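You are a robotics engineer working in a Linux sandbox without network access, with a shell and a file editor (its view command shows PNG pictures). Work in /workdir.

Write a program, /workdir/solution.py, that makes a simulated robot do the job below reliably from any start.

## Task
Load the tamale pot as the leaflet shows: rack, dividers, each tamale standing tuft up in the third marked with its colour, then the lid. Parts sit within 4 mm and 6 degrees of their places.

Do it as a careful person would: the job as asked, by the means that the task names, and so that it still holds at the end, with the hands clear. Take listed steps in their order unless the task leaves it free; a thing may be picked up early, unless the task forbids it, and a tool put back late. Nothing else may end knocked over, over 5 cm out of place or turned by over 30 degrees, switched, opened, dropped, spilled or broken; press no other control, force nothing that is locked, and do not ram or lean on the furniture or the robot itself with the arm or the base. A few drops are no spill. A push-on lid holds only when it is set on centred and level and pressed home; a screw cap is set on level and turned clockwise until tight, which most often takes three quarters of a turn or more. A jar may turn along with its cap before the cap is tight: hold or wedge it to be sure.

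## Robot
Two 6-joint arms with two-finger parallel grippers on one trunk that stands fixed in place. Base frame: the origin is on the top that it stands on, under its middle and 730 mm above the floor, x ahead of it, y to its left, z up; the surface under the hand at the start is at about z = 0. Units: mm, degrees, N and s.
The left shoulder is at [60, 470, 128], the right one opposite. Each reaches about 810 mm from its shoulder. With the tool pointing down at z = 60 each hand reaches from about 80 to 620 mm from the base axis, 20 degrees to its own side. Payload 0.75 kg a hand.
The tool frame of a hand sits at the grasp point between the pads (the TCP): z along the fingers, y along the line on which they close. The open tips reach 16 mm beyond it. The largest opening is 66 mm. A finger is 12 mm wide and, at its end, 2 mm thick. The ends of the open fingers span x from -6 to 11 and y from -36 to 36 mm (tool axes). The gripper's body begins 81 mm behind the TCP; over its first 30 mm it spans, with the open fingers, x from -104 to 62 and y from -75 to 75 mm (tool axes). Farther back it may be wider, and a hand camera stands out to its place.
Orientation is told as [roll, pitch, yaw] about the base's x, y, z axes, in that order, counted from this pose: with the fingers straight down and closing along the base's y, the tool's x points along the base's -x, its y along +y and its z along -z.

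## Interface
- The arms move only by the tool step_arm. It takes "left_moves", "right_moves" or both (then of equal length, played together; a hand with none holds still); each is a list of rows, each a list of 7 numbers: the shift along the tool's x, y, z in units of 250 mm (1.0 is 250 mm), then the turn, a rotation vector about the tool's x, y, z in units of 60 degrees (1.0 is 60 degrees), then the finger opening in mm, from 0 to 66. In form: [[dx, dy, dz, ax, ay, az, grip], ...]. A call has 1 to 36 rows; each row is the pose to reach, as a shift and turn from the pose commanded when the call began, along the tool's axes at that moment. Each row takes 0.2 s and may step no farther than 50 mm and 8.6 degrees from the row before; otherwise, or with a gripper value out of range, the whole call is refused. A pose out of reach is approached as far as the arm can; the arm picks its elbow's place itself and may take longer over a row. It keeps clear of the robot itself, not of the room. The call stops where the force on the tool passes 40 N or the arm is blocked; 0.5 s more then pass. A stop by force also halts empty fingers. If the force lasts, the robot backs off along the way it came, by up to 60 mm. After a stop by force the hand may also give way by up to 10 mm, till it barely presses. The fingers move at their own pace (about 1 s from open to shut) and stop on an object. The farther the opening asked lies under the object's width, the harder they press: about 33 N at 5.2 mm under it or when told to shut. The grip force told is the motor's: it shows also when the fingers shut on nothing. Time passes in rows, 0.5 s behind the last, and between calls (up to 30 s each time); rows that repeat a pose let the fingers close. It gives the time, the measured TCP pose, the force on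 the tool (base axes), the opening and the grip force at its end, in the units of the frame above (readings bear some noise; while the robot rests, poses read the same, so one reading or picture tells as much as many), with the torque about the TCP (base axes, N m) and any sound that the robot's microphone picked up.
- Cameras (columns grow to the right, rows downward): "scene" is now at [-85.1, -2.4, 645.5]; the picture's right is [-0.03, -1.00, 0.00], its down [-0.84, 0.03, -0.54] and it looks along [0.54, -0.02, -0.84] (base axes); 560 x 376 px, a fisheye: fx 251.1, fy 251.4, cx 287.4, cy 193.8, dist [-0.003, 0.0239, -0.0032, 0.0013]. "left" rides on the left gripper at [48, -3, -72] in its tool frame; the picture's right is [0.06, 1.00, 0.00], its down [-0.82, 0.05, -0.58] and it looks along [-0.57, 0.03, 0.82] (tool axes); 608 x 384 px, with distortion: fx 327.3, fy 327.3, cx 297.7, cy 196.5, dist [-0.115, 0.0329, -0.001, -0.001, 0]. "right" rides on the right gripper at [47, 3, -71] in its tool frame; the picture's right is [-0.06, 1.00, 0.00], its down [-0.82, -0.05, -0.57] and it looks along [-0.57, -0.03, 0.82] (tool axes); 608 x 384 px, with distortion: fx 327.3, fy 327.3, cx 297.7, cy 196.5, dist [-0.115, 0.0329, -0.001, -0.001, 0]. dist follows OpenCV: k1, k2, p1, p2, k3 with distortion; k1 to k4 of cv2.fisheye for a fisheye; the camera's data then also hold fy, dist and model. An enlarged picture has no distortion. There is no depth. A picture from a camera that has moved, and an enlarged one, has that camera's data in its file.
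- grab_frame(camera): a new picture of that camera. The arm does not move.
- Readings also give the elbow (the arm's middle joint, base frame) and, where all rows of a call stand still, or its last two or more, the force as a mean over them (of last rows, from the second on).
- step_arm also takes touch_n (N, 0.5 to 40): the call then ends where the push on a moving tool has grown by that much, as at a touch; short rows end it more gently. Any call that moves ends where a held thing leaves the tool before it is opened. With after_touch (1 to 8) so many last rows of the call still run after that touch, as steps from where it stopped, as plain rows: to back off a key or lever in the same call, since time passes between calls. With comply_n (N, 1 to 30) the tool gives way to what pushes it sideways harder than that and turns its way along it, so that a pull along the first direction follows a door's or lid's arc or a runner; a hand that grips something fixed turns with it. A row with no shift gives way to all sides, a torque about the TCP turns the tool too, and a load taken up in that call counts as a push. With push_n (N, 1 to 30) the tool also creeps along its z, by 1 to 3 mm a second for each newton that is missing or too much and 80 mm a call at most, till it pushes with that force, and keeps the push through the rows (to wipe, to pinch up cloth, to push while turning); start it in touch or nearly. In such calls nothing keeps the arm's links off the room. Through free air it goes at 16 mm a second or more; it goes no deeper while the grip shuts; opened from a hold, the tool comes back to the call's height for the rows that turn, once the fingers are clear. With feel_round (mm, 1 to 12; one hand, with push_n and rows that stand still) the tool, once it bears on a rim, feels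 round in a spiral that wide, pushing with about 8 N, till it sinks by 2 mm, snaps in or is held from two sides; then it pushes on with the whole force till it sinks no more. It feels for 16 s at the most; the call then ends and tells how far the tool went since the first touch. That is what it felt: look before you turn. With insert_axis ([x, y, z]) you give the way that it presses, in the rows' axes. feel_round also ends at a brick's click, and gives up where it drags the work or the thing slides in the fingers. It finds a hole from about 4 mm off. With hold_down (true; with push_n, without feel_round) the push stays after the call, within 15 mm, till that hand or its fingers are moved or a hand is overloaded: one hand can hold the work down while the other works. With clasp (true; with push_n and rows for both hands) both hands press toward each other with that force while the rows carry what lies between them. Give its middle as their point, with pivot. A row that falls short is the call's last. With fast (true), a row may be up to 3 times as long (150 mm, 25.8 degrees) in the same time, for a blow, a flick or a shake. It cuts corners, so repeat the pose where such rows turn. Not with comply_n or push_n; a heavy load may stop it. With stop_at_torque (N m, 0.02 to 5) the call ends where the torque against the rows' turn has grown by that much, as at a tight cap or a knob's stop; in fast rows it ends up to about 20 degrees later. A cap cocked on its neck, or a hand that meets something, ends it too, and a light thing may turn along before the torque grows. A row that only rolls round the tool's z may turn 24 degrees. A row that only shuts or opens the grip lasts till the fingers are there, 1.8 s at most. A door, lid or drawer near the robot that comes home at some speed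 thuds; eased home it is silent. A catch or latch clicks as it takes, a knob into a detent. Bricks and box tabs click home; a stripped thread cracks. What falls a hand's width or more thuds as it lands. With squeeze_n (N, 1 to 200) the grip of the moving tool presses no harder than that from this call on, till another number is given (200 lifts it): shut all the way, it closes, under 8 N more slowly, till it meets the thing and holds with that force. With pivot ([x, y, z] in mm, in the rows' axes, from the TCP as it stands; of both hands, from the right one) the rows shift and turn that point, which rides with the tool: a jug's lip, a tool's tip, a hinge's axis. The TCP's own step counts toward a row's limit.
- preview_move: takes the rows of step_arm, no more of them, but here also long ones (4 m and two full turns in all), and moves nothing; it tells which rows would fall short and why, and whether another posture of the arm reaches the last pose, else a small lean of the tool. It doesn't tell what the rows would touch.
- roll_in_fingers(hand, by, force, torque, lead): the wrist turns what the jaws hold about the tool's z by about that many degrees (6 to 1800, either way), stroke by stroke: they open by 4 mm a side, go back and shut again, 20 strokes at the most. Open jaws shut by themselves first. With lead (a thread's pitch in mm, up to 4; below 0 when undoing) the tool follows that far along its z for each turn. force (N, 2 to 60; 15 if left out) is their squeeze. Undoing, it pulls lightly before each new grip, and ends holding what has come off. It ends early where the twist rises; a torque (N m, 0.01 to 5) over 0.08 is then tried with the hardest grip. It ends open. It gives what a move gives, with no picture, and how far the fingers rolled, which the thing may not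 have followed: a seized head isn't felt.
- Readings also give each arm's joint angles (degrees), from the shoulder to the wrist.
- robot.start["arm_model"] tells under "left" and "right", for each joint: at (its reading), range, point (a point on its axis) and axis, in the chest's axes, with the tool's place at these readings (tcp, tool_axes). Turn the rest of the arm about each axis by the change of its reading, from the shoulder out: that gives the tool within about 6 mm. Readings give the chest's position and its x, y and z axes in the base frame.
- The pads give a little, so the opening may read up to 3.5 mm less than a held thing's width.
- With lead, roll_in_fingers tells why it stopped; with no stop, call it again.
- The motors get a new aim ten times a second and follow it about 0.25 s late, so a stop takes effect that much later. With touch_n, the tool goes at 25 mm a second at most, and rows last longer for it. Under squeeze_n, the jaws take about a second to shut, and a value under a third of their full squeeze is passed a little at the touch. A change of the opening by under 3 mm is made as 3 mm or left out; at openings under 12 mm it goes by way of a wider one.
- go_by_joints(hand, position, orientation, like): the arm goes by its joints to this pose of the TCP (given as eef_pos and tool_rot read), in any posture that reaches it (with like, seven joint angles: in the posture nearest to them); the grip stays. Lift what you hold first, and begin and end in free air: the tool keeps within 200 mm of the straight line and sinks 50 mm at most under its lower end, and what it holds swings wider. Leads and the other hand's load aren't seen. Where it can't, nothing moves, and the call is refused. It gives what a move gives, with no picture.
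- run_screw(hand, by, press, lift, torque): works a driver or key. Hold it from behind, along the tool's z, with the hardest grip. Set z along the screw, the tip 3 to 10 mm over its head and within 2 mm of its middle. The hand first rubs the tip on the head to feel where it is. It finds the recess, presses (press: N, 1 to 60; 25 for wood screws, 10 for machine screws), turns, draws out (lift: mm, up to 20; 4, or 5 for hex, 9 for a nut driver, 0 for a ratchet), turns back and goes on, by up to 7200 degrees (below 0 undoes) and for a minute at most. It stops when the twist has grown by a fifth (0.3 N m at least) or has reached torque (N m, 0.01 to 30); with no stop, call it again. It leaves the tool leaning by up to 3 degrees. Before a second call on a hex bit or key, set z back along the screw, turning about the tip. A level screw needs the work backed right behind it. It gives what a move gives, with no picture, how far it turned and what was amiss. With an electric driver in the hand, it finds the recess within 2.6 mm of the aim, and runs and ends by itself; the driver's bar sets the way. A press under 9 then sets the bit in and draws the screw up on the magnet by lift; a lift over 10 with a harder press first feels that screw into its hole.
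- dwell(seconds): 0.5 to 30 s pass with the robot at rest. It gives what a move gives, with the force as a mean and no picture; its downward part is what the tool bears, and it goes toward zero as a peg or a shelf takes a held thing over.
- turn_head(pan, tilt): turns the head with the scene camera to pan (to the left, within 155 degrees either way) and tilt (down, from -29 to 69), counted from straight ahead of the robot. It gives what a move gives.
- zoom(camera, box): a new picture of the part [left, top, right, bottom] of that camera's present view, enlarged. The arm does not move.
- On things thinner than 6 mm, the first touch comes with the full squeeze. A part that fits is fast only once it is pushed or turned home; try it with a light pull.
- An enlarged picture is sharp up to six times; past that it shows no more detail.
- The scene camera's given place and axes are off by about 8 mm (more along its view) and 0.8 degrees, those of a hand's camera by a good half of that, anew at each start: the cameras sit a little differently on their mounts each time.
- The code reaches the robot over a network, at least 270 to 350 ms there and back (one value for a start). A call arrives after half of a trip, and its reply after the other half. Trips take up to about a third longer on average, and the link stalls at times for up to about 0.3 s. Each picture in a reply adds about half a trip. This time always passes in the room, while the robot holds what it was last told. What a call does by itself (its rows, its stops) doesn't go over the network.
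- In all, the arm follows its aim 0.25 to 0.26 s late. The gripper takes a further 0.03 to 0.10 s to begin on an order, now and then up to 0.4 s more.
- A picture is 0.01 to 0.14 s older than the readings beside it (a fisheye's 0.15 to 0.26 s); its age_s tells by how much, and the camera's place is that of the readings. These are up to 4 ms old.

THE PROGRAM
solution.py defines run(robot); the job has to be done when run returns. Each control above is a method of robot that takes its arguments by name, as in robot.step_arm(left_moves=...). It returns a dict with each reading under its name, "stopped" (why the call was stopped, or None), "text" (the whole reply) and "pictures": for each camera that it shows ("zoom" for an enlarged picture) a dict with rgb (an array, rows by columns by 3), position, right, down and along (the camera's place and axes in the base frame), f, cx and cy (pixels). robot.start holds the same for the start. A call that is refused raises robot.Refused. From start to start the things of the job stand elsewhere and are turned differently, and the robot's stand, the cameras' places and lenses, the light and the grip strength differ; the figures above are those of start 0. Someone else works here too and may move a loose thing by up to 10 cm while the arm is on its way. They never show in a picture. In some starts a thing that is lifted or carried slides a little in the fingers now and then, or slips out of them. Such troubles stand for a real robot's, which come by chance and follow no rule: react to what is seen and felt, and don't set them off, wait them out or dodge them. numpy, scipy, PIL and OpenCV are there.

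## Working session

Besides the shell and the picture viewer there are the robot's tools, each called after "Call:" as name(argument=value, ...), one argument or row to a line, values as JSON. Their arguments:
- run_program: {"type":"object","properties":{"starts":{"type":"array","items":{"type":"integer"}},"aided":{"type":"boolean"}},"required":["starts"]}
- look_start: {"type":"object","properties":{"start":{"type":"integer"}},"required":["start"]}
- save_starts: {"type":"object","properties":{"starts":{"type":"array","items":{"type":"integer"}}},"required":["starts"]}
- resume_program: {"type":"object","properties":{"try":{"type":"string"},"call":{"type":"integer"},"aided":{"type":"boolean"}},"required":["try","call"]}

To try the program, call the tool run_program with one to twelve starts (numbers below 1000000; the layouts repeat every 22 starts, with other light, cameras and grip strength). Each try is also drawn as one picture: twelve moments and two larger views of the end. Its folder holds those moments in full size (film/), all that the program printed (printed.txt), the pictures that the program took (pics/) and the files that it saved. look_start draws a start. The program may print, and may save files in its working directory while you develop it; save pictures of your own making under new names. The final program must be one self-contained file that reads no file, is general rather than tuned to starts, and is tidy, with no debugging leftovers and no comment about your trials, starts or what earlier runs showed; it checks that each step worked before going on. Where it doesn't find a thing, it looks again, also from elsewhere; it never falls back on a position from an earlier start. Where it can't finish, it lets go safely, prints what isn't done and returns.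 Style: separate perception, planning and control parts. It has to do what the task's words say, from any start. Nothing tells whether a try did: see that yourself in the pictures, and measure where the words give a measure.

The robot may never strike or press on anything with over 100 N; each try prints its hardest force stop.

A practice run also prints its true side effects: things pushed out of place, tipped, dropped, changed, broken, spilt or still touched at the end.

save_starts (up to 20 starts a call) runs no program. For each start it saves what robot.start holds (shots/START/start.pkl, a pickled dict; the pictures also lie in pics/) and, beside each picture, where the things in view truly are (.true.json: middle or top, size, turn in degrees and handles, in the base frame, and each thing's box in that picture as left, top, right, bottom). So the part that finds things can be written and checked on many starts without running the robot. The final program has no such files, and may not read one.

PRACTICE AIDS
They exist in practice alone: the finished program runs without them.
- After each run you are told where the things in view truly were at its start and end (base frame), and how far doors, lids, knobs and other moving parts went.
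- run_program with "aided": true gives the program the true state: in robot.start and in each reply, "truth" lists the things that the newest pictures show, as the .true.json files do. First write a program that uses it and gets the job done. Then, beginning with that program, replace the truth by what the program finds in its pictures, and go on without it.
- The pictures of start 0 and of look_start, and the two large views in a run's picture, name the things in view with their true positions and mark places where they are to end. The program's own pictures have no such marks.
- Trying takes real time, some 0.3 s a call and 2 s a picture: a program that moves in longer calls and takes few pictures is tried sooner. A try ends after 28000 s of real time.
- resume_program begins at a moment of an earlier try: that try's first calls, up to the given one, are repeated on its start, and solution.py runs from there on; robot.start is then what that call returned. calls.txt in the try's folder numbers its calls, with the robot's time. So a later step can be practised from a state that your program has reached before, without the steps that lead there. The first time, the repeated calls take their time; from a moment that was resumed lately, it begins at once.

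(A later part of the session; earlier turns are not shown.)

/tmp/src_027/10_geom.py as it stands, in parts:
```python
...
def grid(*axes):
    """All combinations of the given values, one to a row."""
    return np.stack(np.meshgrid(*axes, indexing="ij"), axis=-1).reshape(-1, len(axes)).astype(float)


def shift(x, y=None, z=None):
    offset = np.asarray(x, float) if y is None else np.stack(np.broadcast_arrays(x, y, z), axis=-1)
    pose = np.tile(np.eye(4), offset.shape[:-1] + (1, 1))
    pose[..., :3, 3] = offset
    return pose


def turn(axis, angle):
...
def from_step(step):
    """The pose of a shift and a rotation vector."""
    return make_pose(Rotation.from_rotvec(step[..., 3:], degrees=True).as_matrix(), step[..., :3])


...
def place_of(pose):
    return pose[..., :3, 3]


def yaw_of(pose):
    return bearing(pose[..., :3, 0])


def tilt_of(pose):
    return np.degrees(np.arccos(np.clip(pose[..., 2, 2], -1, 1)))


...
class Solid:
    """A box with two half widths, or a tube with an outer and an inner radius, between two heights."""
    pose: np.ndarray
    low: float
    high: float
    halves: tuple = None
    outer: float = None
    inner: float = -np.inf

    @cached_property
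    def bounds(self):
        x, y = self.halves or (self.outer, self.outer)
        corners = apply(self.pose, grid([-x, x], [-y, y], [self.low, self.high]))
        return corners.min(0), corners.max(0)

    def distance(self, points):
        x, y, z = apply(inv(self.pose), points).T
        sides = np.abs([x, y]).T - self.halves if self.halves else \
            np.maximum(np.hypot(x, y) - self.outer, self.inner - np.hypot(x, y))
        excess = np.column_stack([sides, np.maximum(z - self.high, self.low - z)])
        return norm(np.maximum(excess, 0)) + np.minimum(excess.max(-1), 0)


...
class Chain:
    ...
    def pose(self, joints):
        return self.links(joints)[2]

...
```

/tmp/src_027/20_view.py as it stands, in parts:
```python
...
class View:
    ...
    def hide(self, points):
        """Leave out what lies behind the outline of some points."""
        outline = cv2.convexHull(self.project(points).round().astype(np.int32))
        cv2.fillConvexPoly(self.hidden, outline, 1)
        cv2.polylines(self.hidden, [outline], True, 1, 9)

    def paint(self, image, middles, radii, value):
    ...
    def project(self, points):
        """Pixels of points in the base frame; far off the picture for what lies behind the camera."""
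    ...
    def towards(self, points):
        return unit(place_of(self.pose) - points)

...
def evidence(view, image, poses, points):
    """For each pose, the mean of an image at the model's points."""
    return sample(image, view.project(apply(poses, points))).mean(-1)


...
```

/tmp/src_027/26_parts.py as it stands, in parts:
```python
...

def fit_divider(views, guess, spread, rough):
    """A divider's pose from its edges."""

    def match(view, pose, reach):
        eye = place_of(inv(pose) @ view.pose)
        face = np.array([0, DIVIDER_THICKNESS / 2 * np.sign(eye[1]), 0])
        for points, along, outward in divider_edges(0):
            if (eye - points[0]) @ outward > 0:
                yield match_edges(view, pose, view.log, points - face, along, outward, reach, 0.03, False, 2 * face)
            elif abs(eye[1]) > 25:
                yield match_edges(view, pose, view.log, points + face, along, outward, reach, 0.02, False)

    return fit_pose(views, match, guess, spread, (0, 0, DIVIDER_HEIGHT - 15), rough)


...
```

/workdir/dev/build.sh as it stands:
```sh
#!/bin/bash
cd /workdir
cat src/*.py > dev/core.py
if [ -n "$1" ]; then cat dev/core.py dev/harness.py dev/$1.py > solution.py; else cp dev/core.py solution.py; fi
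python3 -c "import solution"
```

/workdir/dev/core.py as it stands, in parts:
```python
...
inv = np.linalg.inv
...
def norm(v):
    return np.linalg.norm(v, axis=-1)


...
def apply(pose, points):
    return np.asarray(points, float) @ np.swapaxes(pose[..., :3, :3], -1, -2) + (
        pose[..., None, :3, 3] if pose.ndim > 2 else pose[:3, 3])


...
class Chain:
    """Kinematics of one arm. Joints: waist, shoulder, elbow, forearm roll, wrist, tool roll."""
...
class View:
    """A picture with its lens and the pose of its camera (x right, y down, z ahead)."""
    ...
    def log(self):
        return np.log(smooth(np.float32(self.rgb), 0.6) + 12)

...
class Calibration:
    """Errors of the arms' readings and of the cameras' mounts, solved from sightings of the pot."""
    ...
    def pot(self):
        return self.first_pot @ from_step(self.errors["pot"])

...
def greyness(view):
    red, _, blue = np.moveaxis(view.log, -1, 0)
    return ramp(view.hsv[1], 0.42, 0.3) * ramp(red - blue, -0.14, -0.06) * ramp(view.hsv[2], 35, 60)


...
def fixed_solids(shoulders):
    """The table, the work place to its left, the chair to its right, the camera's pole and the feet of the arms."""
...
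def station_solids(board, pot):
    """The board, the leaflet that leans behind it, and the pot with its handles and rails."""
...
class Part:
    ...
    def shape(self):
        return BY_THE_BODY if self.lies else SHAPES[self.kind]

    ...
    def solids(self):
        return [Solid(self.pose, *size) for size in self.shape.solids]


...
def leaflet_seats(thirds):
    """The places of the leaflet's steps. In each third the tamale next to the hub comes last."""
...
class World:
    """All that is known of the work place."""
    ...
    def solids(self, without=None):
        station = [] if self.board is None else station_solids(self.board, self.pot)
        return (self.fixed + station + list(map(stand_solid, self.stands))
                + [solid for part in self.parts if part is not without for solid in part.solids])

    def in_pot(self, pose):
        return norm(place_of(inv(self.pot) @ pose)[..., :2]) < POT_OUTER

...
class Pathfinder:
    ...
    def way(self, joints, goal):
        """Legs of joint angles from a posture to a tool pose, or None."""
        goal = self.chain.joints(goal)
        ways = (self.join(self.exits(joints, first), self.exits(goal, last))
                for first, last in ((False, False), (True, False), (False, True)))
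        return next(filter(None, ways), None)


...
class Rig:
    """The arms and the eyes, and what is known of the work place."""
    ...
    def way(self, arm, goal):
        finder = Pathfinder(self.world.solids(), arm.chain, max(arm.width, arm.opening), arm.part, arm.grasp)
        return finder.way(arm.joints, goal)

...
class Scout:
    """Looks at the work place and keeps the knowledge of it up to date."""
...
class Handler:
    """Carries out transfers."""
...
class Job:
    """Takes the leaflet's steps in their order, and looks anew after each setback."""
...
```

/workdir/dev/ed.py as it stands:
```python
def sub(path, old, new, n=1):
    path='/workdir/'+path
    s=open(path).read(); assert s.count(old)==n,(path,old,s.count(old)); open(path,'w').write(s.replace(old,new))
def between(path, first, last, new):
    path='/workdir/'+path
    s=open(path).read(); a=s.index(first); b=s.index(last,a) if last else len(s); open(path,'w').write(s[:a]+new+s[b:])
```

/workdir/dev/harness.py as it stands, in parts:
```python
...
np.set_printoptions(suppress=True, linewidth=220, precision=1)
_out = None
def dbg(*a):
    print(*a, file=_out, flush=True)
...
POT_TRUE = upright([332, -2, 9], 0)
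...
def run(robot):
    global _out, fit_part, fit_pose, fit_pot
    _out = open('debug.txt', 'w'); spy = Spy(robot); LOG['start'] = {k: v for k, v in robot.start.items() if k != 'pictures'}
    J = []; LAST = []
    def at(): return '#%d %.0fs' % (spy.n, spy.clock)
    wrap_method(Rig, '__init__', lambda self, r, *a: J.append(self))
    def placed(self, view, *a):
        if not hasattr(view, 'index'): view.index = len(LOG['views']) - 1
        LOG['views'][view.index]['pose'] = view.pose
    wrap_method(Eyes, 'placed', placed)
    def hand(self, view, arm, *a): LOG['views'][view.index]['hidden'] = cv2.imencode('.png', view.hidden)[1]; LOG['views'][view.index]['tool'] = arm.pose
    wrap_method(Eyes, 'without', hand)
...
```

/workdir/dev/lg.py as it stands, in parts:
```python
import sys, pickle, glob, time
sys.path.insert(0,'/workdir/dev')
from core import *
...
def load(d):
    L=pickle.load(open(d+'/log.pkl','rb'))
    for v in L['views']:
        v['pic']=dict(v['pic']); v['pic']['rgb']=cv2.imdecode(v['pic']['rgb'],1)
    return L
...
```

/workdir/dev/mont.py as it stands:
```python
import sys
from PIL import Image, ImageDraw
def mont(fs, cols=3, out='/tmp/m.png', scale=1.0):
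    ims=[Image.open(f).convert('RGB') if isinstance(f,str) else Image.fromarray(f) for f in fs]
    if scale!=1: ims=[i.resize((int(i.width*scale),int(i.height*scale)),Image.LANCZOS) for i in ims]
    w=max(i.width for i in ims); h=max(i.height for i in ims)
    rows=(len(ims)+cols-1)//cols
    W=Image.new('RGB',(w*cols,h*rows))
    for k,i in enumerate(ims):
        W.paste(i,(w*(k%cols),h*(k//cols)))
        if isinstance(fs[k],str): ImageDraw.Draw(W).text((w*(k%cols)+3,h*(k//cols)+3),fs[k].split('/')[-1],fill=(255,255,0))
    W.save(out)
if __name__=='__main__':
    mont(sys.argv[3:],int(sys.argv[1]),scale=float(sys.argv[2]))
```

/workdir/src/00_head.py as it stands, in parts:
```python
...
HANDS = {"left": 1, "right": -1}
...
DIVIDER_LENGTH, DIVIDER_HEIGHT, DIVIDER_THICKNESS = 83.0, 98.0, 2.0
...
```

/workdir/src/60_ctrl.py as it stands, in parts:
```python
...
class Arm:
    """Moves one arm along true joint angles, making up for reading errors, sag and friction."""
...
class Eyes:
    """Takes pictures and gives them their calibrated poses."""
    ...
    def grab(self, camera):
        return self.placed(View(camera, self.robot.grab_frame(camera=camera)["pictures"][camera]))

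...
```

View /tmp/m.png

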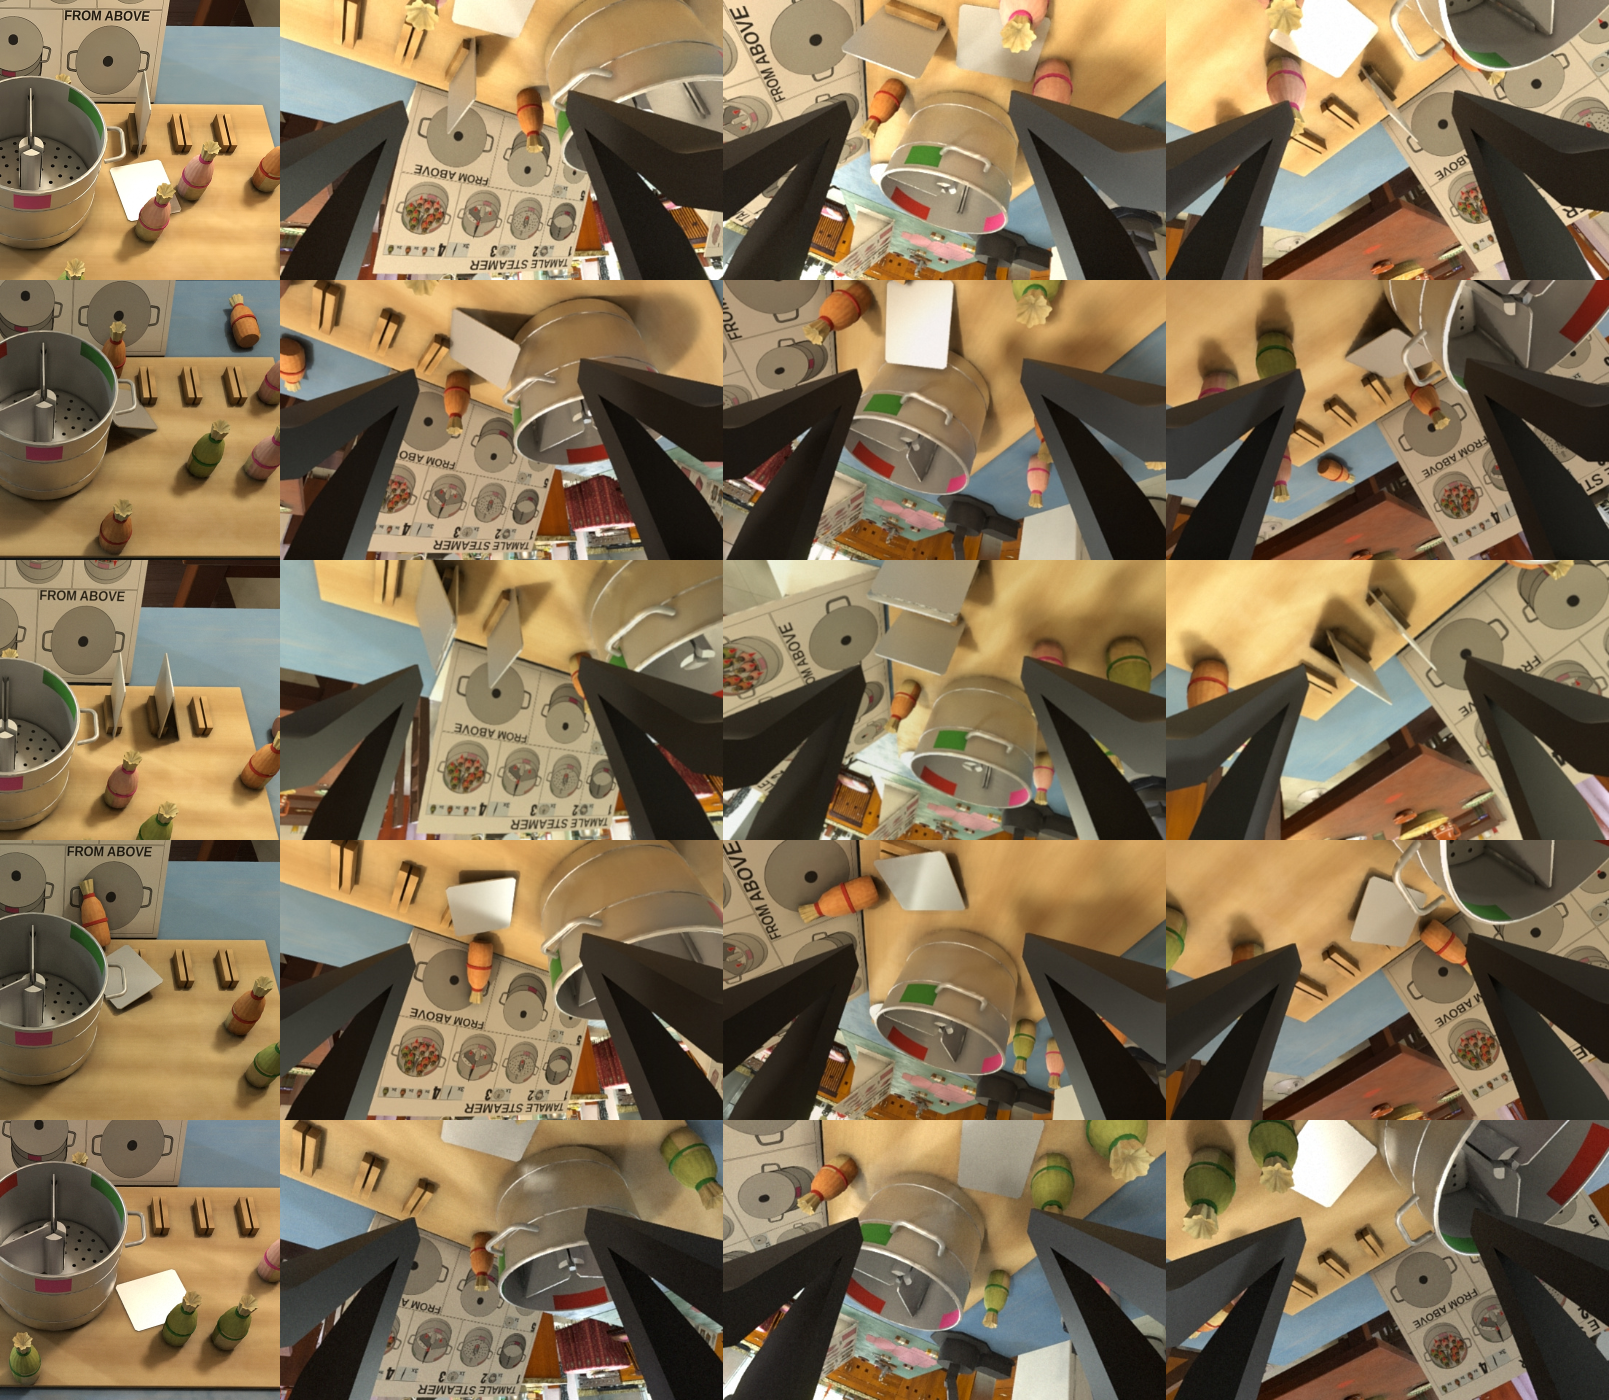

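```bash
cd /workdir; cat src/22_pot.py; tail -3 runs/029_start153/calls.txt; tail -3 runs/029_start150/calls.txt; grep -n "def beyond_board" -A12 src/*.py; grep -n "def ground" -A5 src/*.py;  grep -n "def apart" -A10 src/*.py
```

```text
# ======================================================================================
# Perception: the pot, and the calibration of cameras and arms on it
# ======================================================================================

def dye_signal(view, colour):
    """An image that falls off at the edges of a mark or a band."""
    weights = {"pink": (0.5, -1.0, 0.5), "red": (0.7, -1.2, 0.3), "green": (-0.9, 1.0, -0.1)}[colour]
    return view.rgb @ np.float32(weights)


def find_pot(view, near, radius, yaws, orders):
    """Search for the three marks. Gives the pot's rough pose and the angle of each colour's third."""
    plan = Plan(shift(near[0], near[1], BOARD_TOP), radius + POT_OUTER, 3.0)
    layers = {colour: smooth(plan.lay(view, view.dye(colour), MARK_LEVEL), 1.0) for colour in COLOURS}
    best = (1.3, None, None)
    for yaw, thirds in itertools.product(yaws, orders):
        arcs = [plan.gather(layers[colour], polar(POT_INNER, yaw + angle + np.linspace(-22, 22, 23)))
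                for colour, angle in thirds.items()]
        score, pose = plan.best(np.sqrt(np.maximum(arcs, 0)).sum(0), radius)
        if score > best[0]:
            best = (score, pose @ turn("z", yaw), thirds)
    return best[1:]


def mark_outline(middle, radius, half, low, high):
    """Points round a mark, with the directions along its edge and out of it."""
    across, heights = middle + np.linspace(-half + 1.5, half - 1.5, int(half)), np.linspace(low + 2, high - 2, 11)
    parts = []
    for height, sign in ((low, -1), (high, 1)):
        parts.append((polar(radius, across, height), polar(1.0, across + 90), np.tile(sign * UP, (len(across), 1))))
    for sign in (-1, 1):
        angles = np.full(len(heights), middle + sign * half)
        parts.append((polar(radius, angles, heights), np.tile(UP, (len(heights), 1)), polar(sign, angles + 90)))
    return [np.concatenate(part) for part in zip(*parts)]


def past_pot(points, eye):
    """Whether the pot's wall leaves points in view of an eye above its rim; all in the pot's frame."""
    share = np.clip((POT_HEIGHT - points[..., 2:]) / np.maximum(eye[2] - points[..., 2:], 1.0), 0, 1)
    start, way = points[..., :2], (share * (eye - points))[..., :2]
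    nearest = start + way * np.clip(-(start * way).sum(-1) / (norm(way) ** 2 + 1e-6), 0, 1)[..., None]
    through_mouth = (norm(start) < POT_OUTER) & (norm(start + way) < POT_INNER - 1)
    return (norm(nearest) > POT_OUTER) | through_mouth | (share[..., 0] == 0)


def fit_pot(views, guess, thirds, spread, rough):
    """The pot's pose from the edges of its marks."""

    def match(view, pose, reach):
        eye = place_of(inv(pose) @ view.pose)
        for (colour, middle), size in itertools.product(thirds.items(), (MARK_INSIDE, MARK_OUTSIDE)):
            points, along, outward = mark_outline(middle, *size)
            facing = (unit(points * [1, 1, 0]) * unit(eye - points)).sum(-1)
            seen = (facing < -0.25) & past_pot(points, eye) if size is MARK_INSIDE else facing > 0.25
            m = match_edges(view, pose, dye_signal(view, colour), points[seen], along[seen], outward[seen], reach, 1.5)
            yield m.only(sample(view.dye(colour), m.pixels - 3 * m.normals) > 0.4)

    return fit_pose(views, match, guess, spread, (0, 0, MARK_LEVEL), rough)


class Calibration:
    """Errors of the arms' readings and of the cameras' mounts, solved from sightings of the pot."""

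    # How large the errors usually are. For an arm: its camera's mount, its joints, its shoulder's place.
    ARM_SPREAD = [3.5, 3.5, 6.5, 0.3, 0.3, 0.3, 1.0, 0.6, 0.6, 3, 2, 3, 3.5, 3.5, 1.5]
    SPREADS = {"scene": [5, 5, 9, 0.5, 0.5, 0.5], "left": ARM_SPREAD, "right": ARM_SPREAD,
               "pot": [30, 30, 0.3, 0.01, 0.01, 10]}
    NOISE = np.diag([0.2, 0.2, 0.2, 0.06, 0.06, 0.06]) ** 2

    def __init__(self, chains, mounts):
        self.chains, self.mounts = chains, mounts
        self.errors = {name: np.zeros(len(spread)) for name, spread in self.SPREADS.items()}
        self.first_pot, self.sightings = np.eye(4), []

    @property
    def pot(self):
        return self.first_pot @ from_step(self.errors["pot"])

    def mount(self, hand):
        return self.mounts[hand] @ from_step(self.errors[hand][:6])

    def true_chain(self, hand):
        return self.chains[hand].corrected(self.errors[hand][6:12], self.errors[hand][12:])

    def camera_pose(self, camera, told):
        if camera == "scene":
            return told @ from_step(self.errors[camera])
        read, chain = self.chains[camera].joints(told @ inv(self.mounts[camera])), self.true_chain(camera)
        return chain.pose(read + chain.offsets) @ self.mount(camera)

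    def add(self, view, fit):
        weight = np.linalg.cholesky(inv(2 * inv(fit.information) + self.NOISE)).T
        self.sightings.append((view.camera, view.told, shift(0, 0, -MARK_LEVEL) @ inv(fit.pose) @ view.pose, weight))
        self.solve()

    def misfits(self):
        marks, misfits = self.pot @ shift(0, 0, MARK_LEVEL), []
        for camera, group in itertools.groupby(self.sightings, key=lambda sighting: sighting[0]):
            _, told, seen, weight = map(np.array, zip(*group))
            misfits.append((weight @ to_step(seen @ inv(self.camera_pose(camera, told)) @ marks)[..., None])[..., 0])
        return np.concatenate(misfits)

    def solve(self):
        spreads = np.concatenate(list(self.SPREADS.values()))
        cuts = np.cumsum([len(spread) for spread in self.SPREADS.values()])[:-1]

        def residuals(scaled):
            self.errors = dict(zip(self.SPREADS, np.split(scaled * spreads, cuts)))
            misfits = self.misfits()
            return np.concatenate([(misfits / (1 + (norm(misfits)[:, None] / 5) ** 2) ** 0.25).ravel(), scaled])

        start = np.concatenate(list(self.errors.values())) / spreads
        residuals(least_squares(residuals, start, method="lm", ftol=1e-4).x)


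204 316.2 s zoom
205 316.7 s zoom
206 317.1 s zoom
200 309.0 s zoom
201 309.5 s zoom
202 310.0 s zoom
src/24_tamale.py:23:def beyond_board(board, places):
src/24_tamale.py-24-    """How far places lie outside the board's outline; negative on the board."""
src/24_tamale.py-25-    return (np.abs(apply(inv(board), places)[..., :2]) - np.array(BOARD_SIZE) / 2).max(-1)
src/24_tamale.py-26-
src/24_tamale.py-27-
src/24_tamale.py-28-def beyond_table(places):
src/24_tamale.py-29-    """How far places lie outside that part of the table which the arms reach."""
src/24_tamale.py-30-    return (np.abs(places[..., :2] - np.mean(TABLE, 1)) - np.ptp(TABLE, axis=1) / 2).max(-1)
src/24_tamale.py-31-
src/24_tamale.py-32-
src/24_tamale.py-33-def ground(board, places):
src/24_tamale.py-34-    return BOARD_TOP * (beyond_board(board, places) < 0)
src/24_tamale.py-35-
src/24_tamale.py:33:def ground(board, places):
src/24_tamale.py-34-    return BOARD_TOP * (beyond_board(board, places) < 0)
src/24_tamale.py-35-
src/24_tamale.py-36-
src/24_tamale.py-37-def tamale_tints(view, colour):
src/24_tamale.py-38-    """How well every pixel fits the bands and the husk of a tamale, from 0 to 255."""
src/24_tamale.py:129:def apart(poses, other):
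src/24_tamale.py-130-    """Whether tamales in these poses could be there beside another one."""
src/24_tamale.py-131-    return norm(place_of((poses - other) @ shift(0, 0, 40))) > 30
src/24_tamale.py-132-
src/24_tamale.py-133-
src/24_tamale.py-134-def best_tamales(views, colour, poses, pot, known, most):
src/24_tamale.py-135-    """Of many poses, those that the pictures bear out best, apart from the known tamales of this colour.
src/24_tamale.py-136-
src/24_tamale.py-137-    Each comes as a pair of its merit and the fitted pose.
src/24_tamale.py-138-    """
src/24_tamale.py-139-    tints = [tamale_tints(view, colour) for view in views]
```

```bash
cd /workdir; cat > dev/restore.py <<'E'

def restored_cal(L):
    s = L['start']; c = L['cal']
    chains = {h: Chain(s['arm_model'][h], np.array(s['chest position'])) for h in HANDS}
    cal = Calibration(chains, c['mounts']); cal.errors, cal.first_pot = c['errors'], c['first_pot']
    return cal
def restored_world(L, cal, k=-1):
    w = L['worlds'][k][1]
    def part(p): return p and Part(p['kind'], p['pose'], p['colour'], tuple(p['trail']))
    W = World(fixed_solids([c.shoulder for c in cal.chains.values()]), w['pot'], w['thirds'], w['board'], list(w['stands']), [part(p) for p in w['loose']])
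    W.seats = leaflet_seats(W.thirds); W.losses = list(w.get('losses', []))
    for s, o in zip(W.seats, w['seats']): s.part, s.visits = part(o['part']), o['visits']
    return W
def restored_job(spy, path):
    L = pickle.load(open(path + '/log.pkl', 'rb'))
    spy.start = {**L['start'], **spy.dwell(seconds=0.5)}
    rig = Rig.__new__(Rig); rig.calibration = restored_cal(L)
    rig.arms = {h: Arm(spy, h, rig.calibration) for h in HANDS}; rig.eyes = Eyes(spy, rig.calibration)
    rig.world = restored_world(L, rig.calibration); rig.eyes.scene = rig.eyes.grab('scene'); RIGS.append(rig)
    job = Job.__new__(Job); job.rig, job.world, job.scout = rig, rig.world, Scout(rig)
    job.handler = Handler(rig, job.scout); job.transfers = job.idle_rounds = 0
    return job
E
python3 - <<'E'
import sys; sys.path.insert(0,'/workdir/dev')
from ed import sub
sub('/workdir/dev/harness.py','J = []; LAST = []','J = RIGS; LAST = []',1)
sub('/workdir/dev/harness.py','_out = None\n','_out = None; RIGS = []\n',1)
sub('/workdir/dev/build.sh','dev/harness.py dev/$1.py','dev/harness.py dev/restore.py dev/$1.py',1)
E
cat > dev/fd.py <<'E'
from lg import *
exec(open('/workdir/dev/restore.py').read())
def case(d):
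    L=pickle.load(open(d+'/log.pkl','rb')); cal=restored_cal(L); w=restored_world(L,cal); views=[]; T={}
    for i in L['drop_views']:
        v=L['views'][i]; pic=dict(v['pic']); pic['rgb']=cv2.imdecode(pic['rgb'],1)[...,::-1].copy() if 0 else cv2.imdecode(pic['rgb'],1)[...,::-1].copy()
        u=View(v['camera'],pic); u.pose=v['pose']
        if 'hidden' in v: u.hidden=cv2.imdecode(v['hidden'],0)
        views.append(u)
        for t in v['truth']:
            if t['name']=='divider': T[tuple(t['centre'])]=t
    F=cal.pot@inv(POT_TRUE)
    T=[t for t in T.values() if all(norm(apply(F,t['centre'])-apply(p.pose,p.middle))>6 for p in w.parts if p.kind=='divider' and not w.in_pot(p.pose)) and t['centre'][2]<85]
    return L,cal,w,views,T,F
E
cat > dev/t50.py <<'E'
from fd import *
rows=[]
for d in sys.argv[1:]:
    L,cal,w,views,T,F=case(glob.glob('/workdir/runs/%s*'%d)[0]); print(d,T)
    ims=[]
    for v in views[:4]:
        g=greyness(v); im=np.hstack([v.rgb[...,::-1]]) ; im=np.vstack([im,np.uint8(255*np.dstack([g]*3))])
        ims.append(cv2.resize(im,(int(im.shape[1]*460/im.shape[0]),460)))
    rows.append(np.hstack(ims))
w=max(r.shape[1] for r in rows)
cv2.imwrite('/tmp/m.png',np.vstack([np.pad(r,((0,0),(0,w-r.shape[1]),(0,0))) for r in rows]))
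E
cd dev; python3 t50.py 029_start142 029_start145 029_start144
```

```text
029_start142 [{'name': 'divider', 'centre': [343.0, -175.0, 10.0], 'size': [83.0, 2.0, 98.0], 'yaw': 103.0, 'tilt': 90, 'foot_top_z': [9.0, 11.0]}]
029_start145 [{'name': 'divider', 'centre': [387.0, -128.0, 37.0], 'size': [83.0, 2.0, 98.0], 'yaw': 25.0, 'tilt': 57, 'foot_top_z': [9.0, 64.0]}]
029_start144 [{'name': 'divider', 'centre': [439.0, -118.0, 20.0], 'size': [83.0, 2.0, 98.0], 'yaw': 0.0, 'tilt': 101, 'foot_top_z': [9.0, 30.0]}]Traceback (most recent call last):
  File "<stdin>", line 3, in <module>
  File "/workdir/dev/ed.py", line 3, in sub
    s=open(path).read(); assert s.count(old)==n,(path,old,s.count(old)); open(path,'w').write(s.replace(old,new))
      ~~~~^^^^^^
FileNotFoundError: [Errno 2] No such file or directory: '/workdir//workdir/dev/harness.py'
```

View /tmp/m.png

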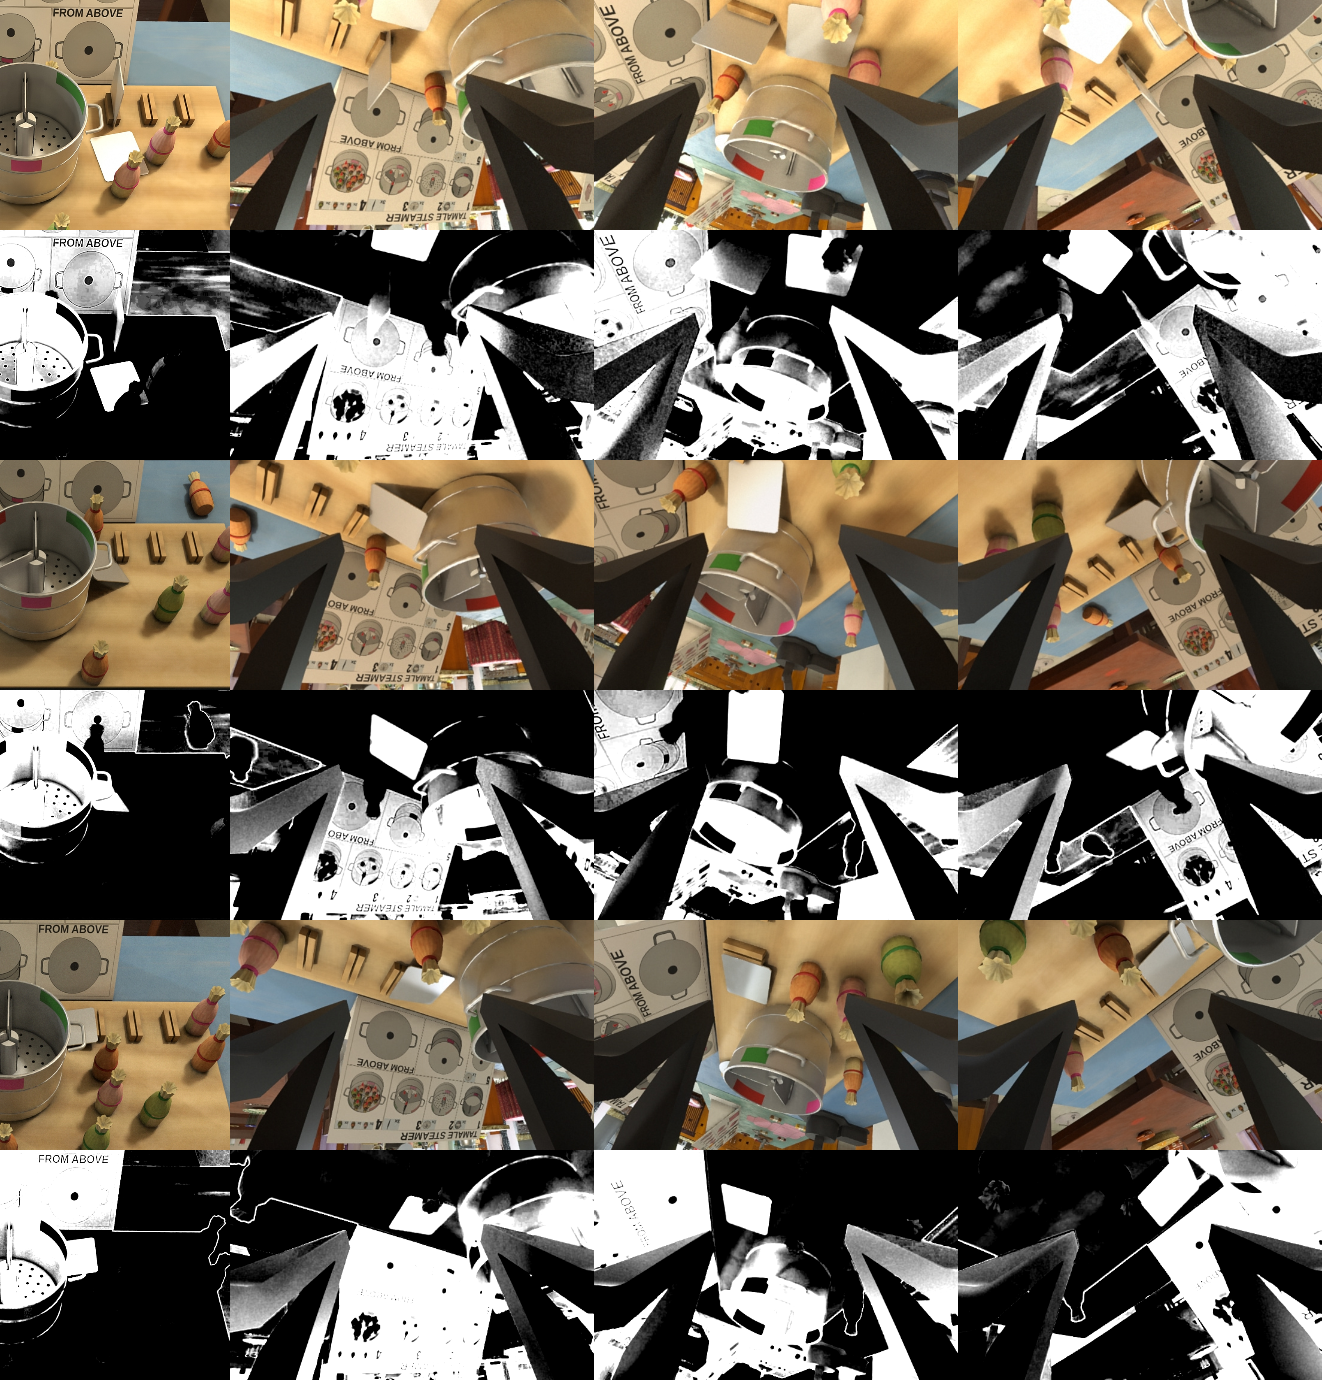

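```bash
cd /workdir; python3 - <<'E'
import sys; sys.path.insert(0,'/workdir/dev')
from ed import sub
sub('dev/harness.py','J = []; LAST = []','J = RIGS; LAST = []',1)
sub('dev/harness.py','_out = None\n','_out = None; RIGS = []\n',1)
sub('dev/build.sh','dev/harness.py dev/$1.py','dev/harness.py dev/restore.py dev/$1.py',1)
sub('src/10_geom.py','''    @cached_property
    def bounds(self):
        x, y = self.halves or (self.outer, self.outer)
        corners = apply(self.pose, grid([-x, x], [-y, y], [self.low, self.high]))
        return corners.min(0), corners.max(0)
''','''    @property
    def corners(self):
        x, y = self.halves or (self.outer, self.outer)
        box = grid([-x, x], [-y, y], [self.low, self.high])
        return apply(self.pose, box if self.halves else np.concatenate([box * [0.42, 1, 1], box * [1, 0.42, 1]]))

    @cached_property
    def bounds(self):
        return self.corners.min(0), self.corners.max(0)
''',1)
sub('src/20_view.py','''        outline = cv2.convexHull(self.project(points).round().astype(np.int32))
        cv2.fillConvexPoly(self.hidden, outline, 1)
        cv2.polylines(self.hidden, [outline], True, 1, 9)
''','''        self.cover(self.hidden, points, 1)

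    def cover(self, image, points, value):
        """Fill the outline of some points in an image of this picture's size."""
        outline = cv2.convexHull(self.project(points).round().astype(np.int32))
        cv2.fillConvexPoly(image, outline, value)
        cv2.polylines(image, [outline], True, value, 9)
''',1)
sub('src/26_parts.py','''def fit_divider(views''','''def find_fallen_divider(views, near, others):
    """Search round a place for the pose in which a divider covers the most grey and the least of other colours.

    What lies in line with the `others`, which are solids, counts neither way. Gives a score and a rough pose.
    """
    layers = [np.float32(2 * greyness(view) - 1) * (view.hidden == 0) for view in views]
    for (view, layer), solid in itertools.product(zip(views, layers), others):
        view.cover(layer, solid.corners, 0)
    face, steps = grid(np.linspace(-35, 35, 6), [0], np.linspace(-42, 42, 7)), np.arange(-120, 121, 15)
    slants = turn("z", np.arange(0, 360, 30))[:, None] @ turn("x", [40, 75])
    poses = shift(near * [1, 1, 0] + grid(steps, steps, [20, 45]))[:, None] @ slants.reshape(-1, 4, 4)
    jitters = np.random.default_rng(0).normal(size=(6, 40, 6)) * np.geomspace(12, 1.5, 6)[:, None, None]
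    for jitter in jitters:
        poses = poses.reshape(-1, 4, 4)
        scores = sum(evidence(view, layer, poses, face) * np.abs((view.towards(place_of(poses)) * poses[:, :3, 1]).sum(-1))
                     for view, layer in zip(views, layers))
        best = poses[np.argsort(-scores)[:150]]
        poses = best[:, None] @ from_step(jitter * (np.arange(len(jitter)) > 0)[:, None])
    return scores.max(), best[0] @ shift(0, 0, -DIVIDER_HEIGHT / 2)


def fit_divider(views''',1)
E
dev/build.sh drop; cat > dev/t51.py <<'E'
from fd import *
rows=[]
for d in sorted(sum([glob.glob('/workdir/runs/%s*'%p) for p in sys.argv[2:]],[])):
    L,cal,w,views,T,F=case(d)
    if not T or 'rack has' in open(d+'/debug.txt').read(): continue
    t=T[0]; near=L.get('loss',np.array([440,-200,30.])); views=views[:int(sys.argv[1])] if 'loss' in L else views
    others=station_solids(w.board,w.pot)[1:]+[s for p in w.parts for s in p.solids]
    t0=time.time(); score,pose=find_fallen_divider(views,near,others); t1=time.time()
    def err(p): return '%s tilt %.0f yaw %.0f'%((apply(inv(F)@p,[0,0,49])-t['centre']).round(1),90-abs(90-tilt_of(p)),yaw_of(inv(F)@p)%180)
    for v in views: v.screens=w.solids()[len(w.fixed)+1:]
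    f=fit_divider(views,pose,[5,5,5,6,6,6],7)
    print(d[-8:],t['centre'],t['tilt'],t['yaw']%180,'| %.2f'%score,err(pose),'|',err(f.pose),f.support,'%.2f'%f.share,'%.1fs'%(t1-t0))
    ims=[]
    for v in views[:4]:
        im=v.rgb[...,::-1].copy()
        for p,c in ((pose,(255,0,0)),(f.pose,(0,0,255))): cv2.polylines(im,[v.project(apply(p,[[-41.5,0,0],[41.5,0,0],[41.5,0,98],[-41.5,0,98]])).round().astype(np.int32)],True,c,1)
        ims.append(cv2.resize(im,(int(im.shape[1]*230/im.shape[0]),230),interpolation=cv2.INTER_AREA))
    rows.append(np.hstack(ims))
w=max(r.shape[1] for r in rows)
cv2.imwrite('/tmp/m.png',np.vstack([np.pad(r,((0,0),(0,w-r.shape[1]),(0,0))) for r in rows[:6]]))
E
cd dev; export OMP_NUM_THREADS=1; python3 t51.py 3 029 028
```

```text
start130 [443.0, -276.0, 58.0] 49 0.0 | 1.64 [ 22.4   4.3 -35.3] tilt 88 yaw 93 | [  9.7   3.5 -23.7] tilt 86 yaw 90 55 0.39 0.7s
start131 [446.0, -172.0, 58.0] 0 0.0 | 0.21 [ 101.8 -159.1  -61.6] tilt 65 yaw 79 | [ 109.2 -168.4  -67.9] tilt 64 yaw 82 54 0.21 0.6s
start132 [447.0, -276.0, 58.0] 49 0.0 | 1.52 [ 2.8  0.2 -7.4] tilt 50 yaw 174 | [-1.7 -0.4 -1.2] tilt 50 yaw 180 115 0.97 0.5s
start133 [447.0, -206.0, 58.0] 49 0.0 | 1.28 [-2.2 -2.3 -6.4] tilt 52 yaw 180 | [-2.5 -2.1 -1.9] tilt 50 yaw 179 144 0.97 0.5s
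start134 [443.0, -239.0, 58.0] 4 0.0 | 0.18 [ 76.8 112.5 -82.1] tilt 46 yaw 3 | [ 74.5 108.7 -88. ] tilt 45 yaw 7 49 0.38 0.6s
start135 [433.0, -170.0, 28.0] 90 141.0 | 2.19 [-0.4 -2.7 -2.7] tilt 83 yaw 141 | [-2.   0.  -2.1] tilt 90 yaw 141 184 0.73 0.6s
start136 [456.0, -206.0, 58.0] 49 0.0 | 1.20 [  6.6  -1.2 -10.9] tilt 50 yaw 175 | [-0.3  0.  -0.8] tilt 49 yaw 180 107 0.99 0.5s
start137 [453.0, -245.0, 58.0] 4 0.0 | 0.49 [176.7  -1.8  12.8] tilt 38 yaw 170 | [180.2   2.8  14.3] tilt 38 yaw 168 46 0.39 0.6s
start138 [449.0, -292.0, 28.0] 90 0.0 | 2.96 [ 34.   -1.4 -34. ] tilt 89 yaw 1 | [ 26.   -1.7 -33.2] tilt 88 yaw 180 94 0.60 0.6s
start139 [440.0, -113.0, 19.0] 101 1.0 | 0.66 [  8.8  39.6 -46.7] tilt 25 yaw 1 | [ 15.2  44.4 -46.2] tilt 26 yaw 6 31 0.17 0.6s
start140 [443.0, -276.0, 58.0] 49 0.0 | 1.65 [ 9.2  4.8 -7.3] tilt 52 yaw 169 | [ 0.3 -0.1 -1. ] tilt 49 yaw 180 118 0.98 0.5s
start141 [443.0, -169.0, 58.0] 4 0.0 | 0.18 [102.2  81.9 -58. ] tilt 30 yaw 108 | [104.4  86.7 -60.8] tilt 30 yaw 106 14 0.14 0.6s
start142 [343.0, -175.0, 10.0] 90 103.0 | 1.46 [  6.3   4.4 -12.5] tilt 81 yaw 107 | [ 0.6 -0.4 -1.1] tilt 90 yaw 103 140 1.00 0.3s
start143 [440.0, -190.0, 53.0] 26 0.0 | 0.26 [ 42.4   8.4 -62.1] tilt 28 yaw 179 | [ 40.8   9.3 -62.4] tilt 31 yaw 177 47 0.59 0.3s
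start144 [439.0, -118.0, 20.0] 101 0.0 | 1.30 [ 1.5  3.  -7.4] tilt 83 yaw 1 | [-2.1 -4.3 -0.9] tilt 82 yaw 1 124 0.82 0.3s
start145 [387.0, -128.0, 37.0] 57 25.0 | 0.78 [ 55.5  23.8 -69.4] tilt 43 yaw 121 | [ 57.7  25.3 -69.1] tilt 42 yaw 122 25 0.22 0.4s
start146 [386.0, -126.0, 33.0] 62 25.0 | 1.50 [  8.    2.1 -12.4] tilt 66 yaw 19 | [ 0.3  0.  -1.5] tilt 62 yaw 25 137 0.99 0.3s
start147 [441.0, -245.0, 76.0] 8 4.0 | 0.02 [ 98.9  57.9 -34.8] tilt 38 yaw 94 | [106.4  56.  -33.7] tilt 33 yaw 94 23 0.43 0.3s
start149 [446.0, -257.0, 55.0] 22 0.0 | 0.16 [ 75.2   6.5 -67.8] tilt 25 yaw 178 | [ 62.5  -2.3 -73.2] tilt 21 yaw 1 34 0.54 0.4s
start150 [392.0, -125.0, 35.0] 60 25.0 | 1.40 [ 17.5   6.9 -34. ] tilt 65 yaw 21 | [ 19.5   8.2 -28.6] tilt 64 yaw 19 54 0.40 0.3s
start151 [426.0, -143.0, 24.0] 97 120.0 | 1.61 [  2.9   5.4 -14.6] tilt 69 yaw 27 | [-2.   2.1 -5.2] tilt 68 yaw 24 107 0.56 0.5s
start152 [461.0, -310.0, 58.0] 3 0.0 | 0.94 [-136.4 -168.8  -10.3] tilt 58 yaw 78 | [-136.3 -168.6  -10.4] tilt 58 yaw 78 1 0.02 0.5s
start153 [295.0, -153.0, 10.0] 90 19.0 | 2.01 [ 0.4  4.6 -4.5] tilt 85 yaw 21 | [-1.  -0.6 -0.7] tilt 90 yaw 19 140 1.00 0.4s
```

```bash
cd /workdir; ls; wc -l src/*.py; diff -r src /tmp/src_027 | head -300
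```

```text
dev
pics
runs
shots
solution.py
src
start0
    50 src/00_head.py
   203 src/10_geom.py
   248 src/20_view.py
   115 src/22_pot.py
   174 src/24_tamale.py
   183 src/26_parts.py
   231 src/40_shapes.py
   321 src/45_plan.py
   174 src/60_ctrl.py
    48 src/70_rig.py
   187 src/80_scout.py
   266 src/90_job.py
  2200 total
diff -r src/00_head.py /tmp/src_027/00_head.py
39d38
< WIDEST = 66.0                    # the largest opening
diff -r src/10_geom.py /tmp/src_027/10_geom.py
109,114d108
<     @property
<     def corners(self):
<         x, y = self.halves or (self.outer, self.outer)
<         box = grid([-x, x], [-y, y], [self.low, self.high])
<         return apply(self.pose, box if self.halves else np.concatenate([box * [0.42, 1, 1], box * [1, 0.42, 1]]))
< 
117c111,113
<         return self.corners.min(0), self.corners.max(0)
---
>         x, y = self.halves or (self.outer, self.outer)
>         corners = apply(self.pose, grid([-x, x], [-y, y], [self.low, self.high]))
>         return corners.min(0), corners.max(0)
diff -r src/20_view.py /tmp/src_027/20_view.py
38,41d37
<         self.cover(self.hidden, points, 1)
< 
<     def cover(self, image, points, value):
<         """Fill the outline of some points in an image of this picture's size."""
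43,44c39,40
<         cv2.fillConvexPoly(image, outline, value)
<         cv2.polylines(image, [outline], True, value, 9)
---
>         cv2.fillConvexPoly(self.hidden, outline, 1)
>         cv2.polylines(self.hidden, [outline], True, 1, 9)
diff -r src/26_parts.py /tmp/src_027/26_parts.py
108,128d107
< def find_fallen_divider(views, near, others):
<     """Search round a place for the pose in which a divider covers the most grey and the least of other colours.
< 
<     What lies in line with the `others`, which are solids, counts neither way. Gives a score and a rough pose.
<     """
<     layers = [np.float32(2 * greyness(view) - 1) * (view.hidden == 0) for view in views]
<     for (view, layer), solid in itertools.product(zip(views, layers), others):
<         view.cover(layer, solid.corners, 0)
<     face, steps = grid(np.linspace(-35, 35, 6), [0], np.linspace(-42, 42, 7)), np.arange(-120, 121, 15)
<     slants = turn("z", np.arange(0, 360, 30))[:, None] @ turn("x", [40, 75])
<     poses = shift(near * [1, 1, 0] + grid(steps, steps, [20, 45]))[:, None] @ slants.reshape(-1, 4, 4)
<     jitters = np.random.default_rng(0).normal(size=(6, 40, 6)) * np.geomspace(12, 1.5, 6)[:, None, None]
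<     for jitter in jitters:
<         poses = poses.reshape(-1, 4, 4)
<         scores = sum(evidence(view, layer, poses, face) * np.abs((view.towards(place_of(poses)) * poses[:, :3, 1]).sum(-1))
<                      for view, layer in zip(views, layers))
<         best = poses[np.argsort(-scores)[:150]]
<         poses = best[:, None] @ from_step(jitter * (np.arange(len(jitter)) > 0)[:, None])
<     return scores.max(), best[0] @ shift(0, 0, -DIVIDER_HEIGHT / 2)
< 
< 
diff -r src/40_shapes.py /tmp/src_027/40_shapes.py
201d200
<     losses: list = field(default_factory=list)    # places near which a part has been lost, the latest first
diff -r src/60_ctrl.py /tmp/src_027/60_ctrl.py
78c78
<             opening = float(np.clip(self.opening, 0, WIDEST))
---
>             opening = float(np.clip(self.opening, 0, 66))
diff -r src/70_rig.py /tmp/src_027/70_rig.py
38c38
<         side, arm.opening = HANDS[arm.name], WIDEST
---
>         side = HANDS[arm.name]
diff -r src/80_scout.py /tmp/src_027/80_scout.py
101c101
<         for point in (*world.losses[:2], *(place_of(world.pot) + BEHIND_POT), *CORNERS):
---
>         for point in (*(place_of(world.pot) + BEHIND_POT), *CORNERS):
diff -r src/90_job.py /tmp/src_027/90_job.py
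27d26
<             self.world.losses.insert(0, place_of(self.rig.arms[plan.hand].pose) * [1, 1, 0] + 30 * UP)
```

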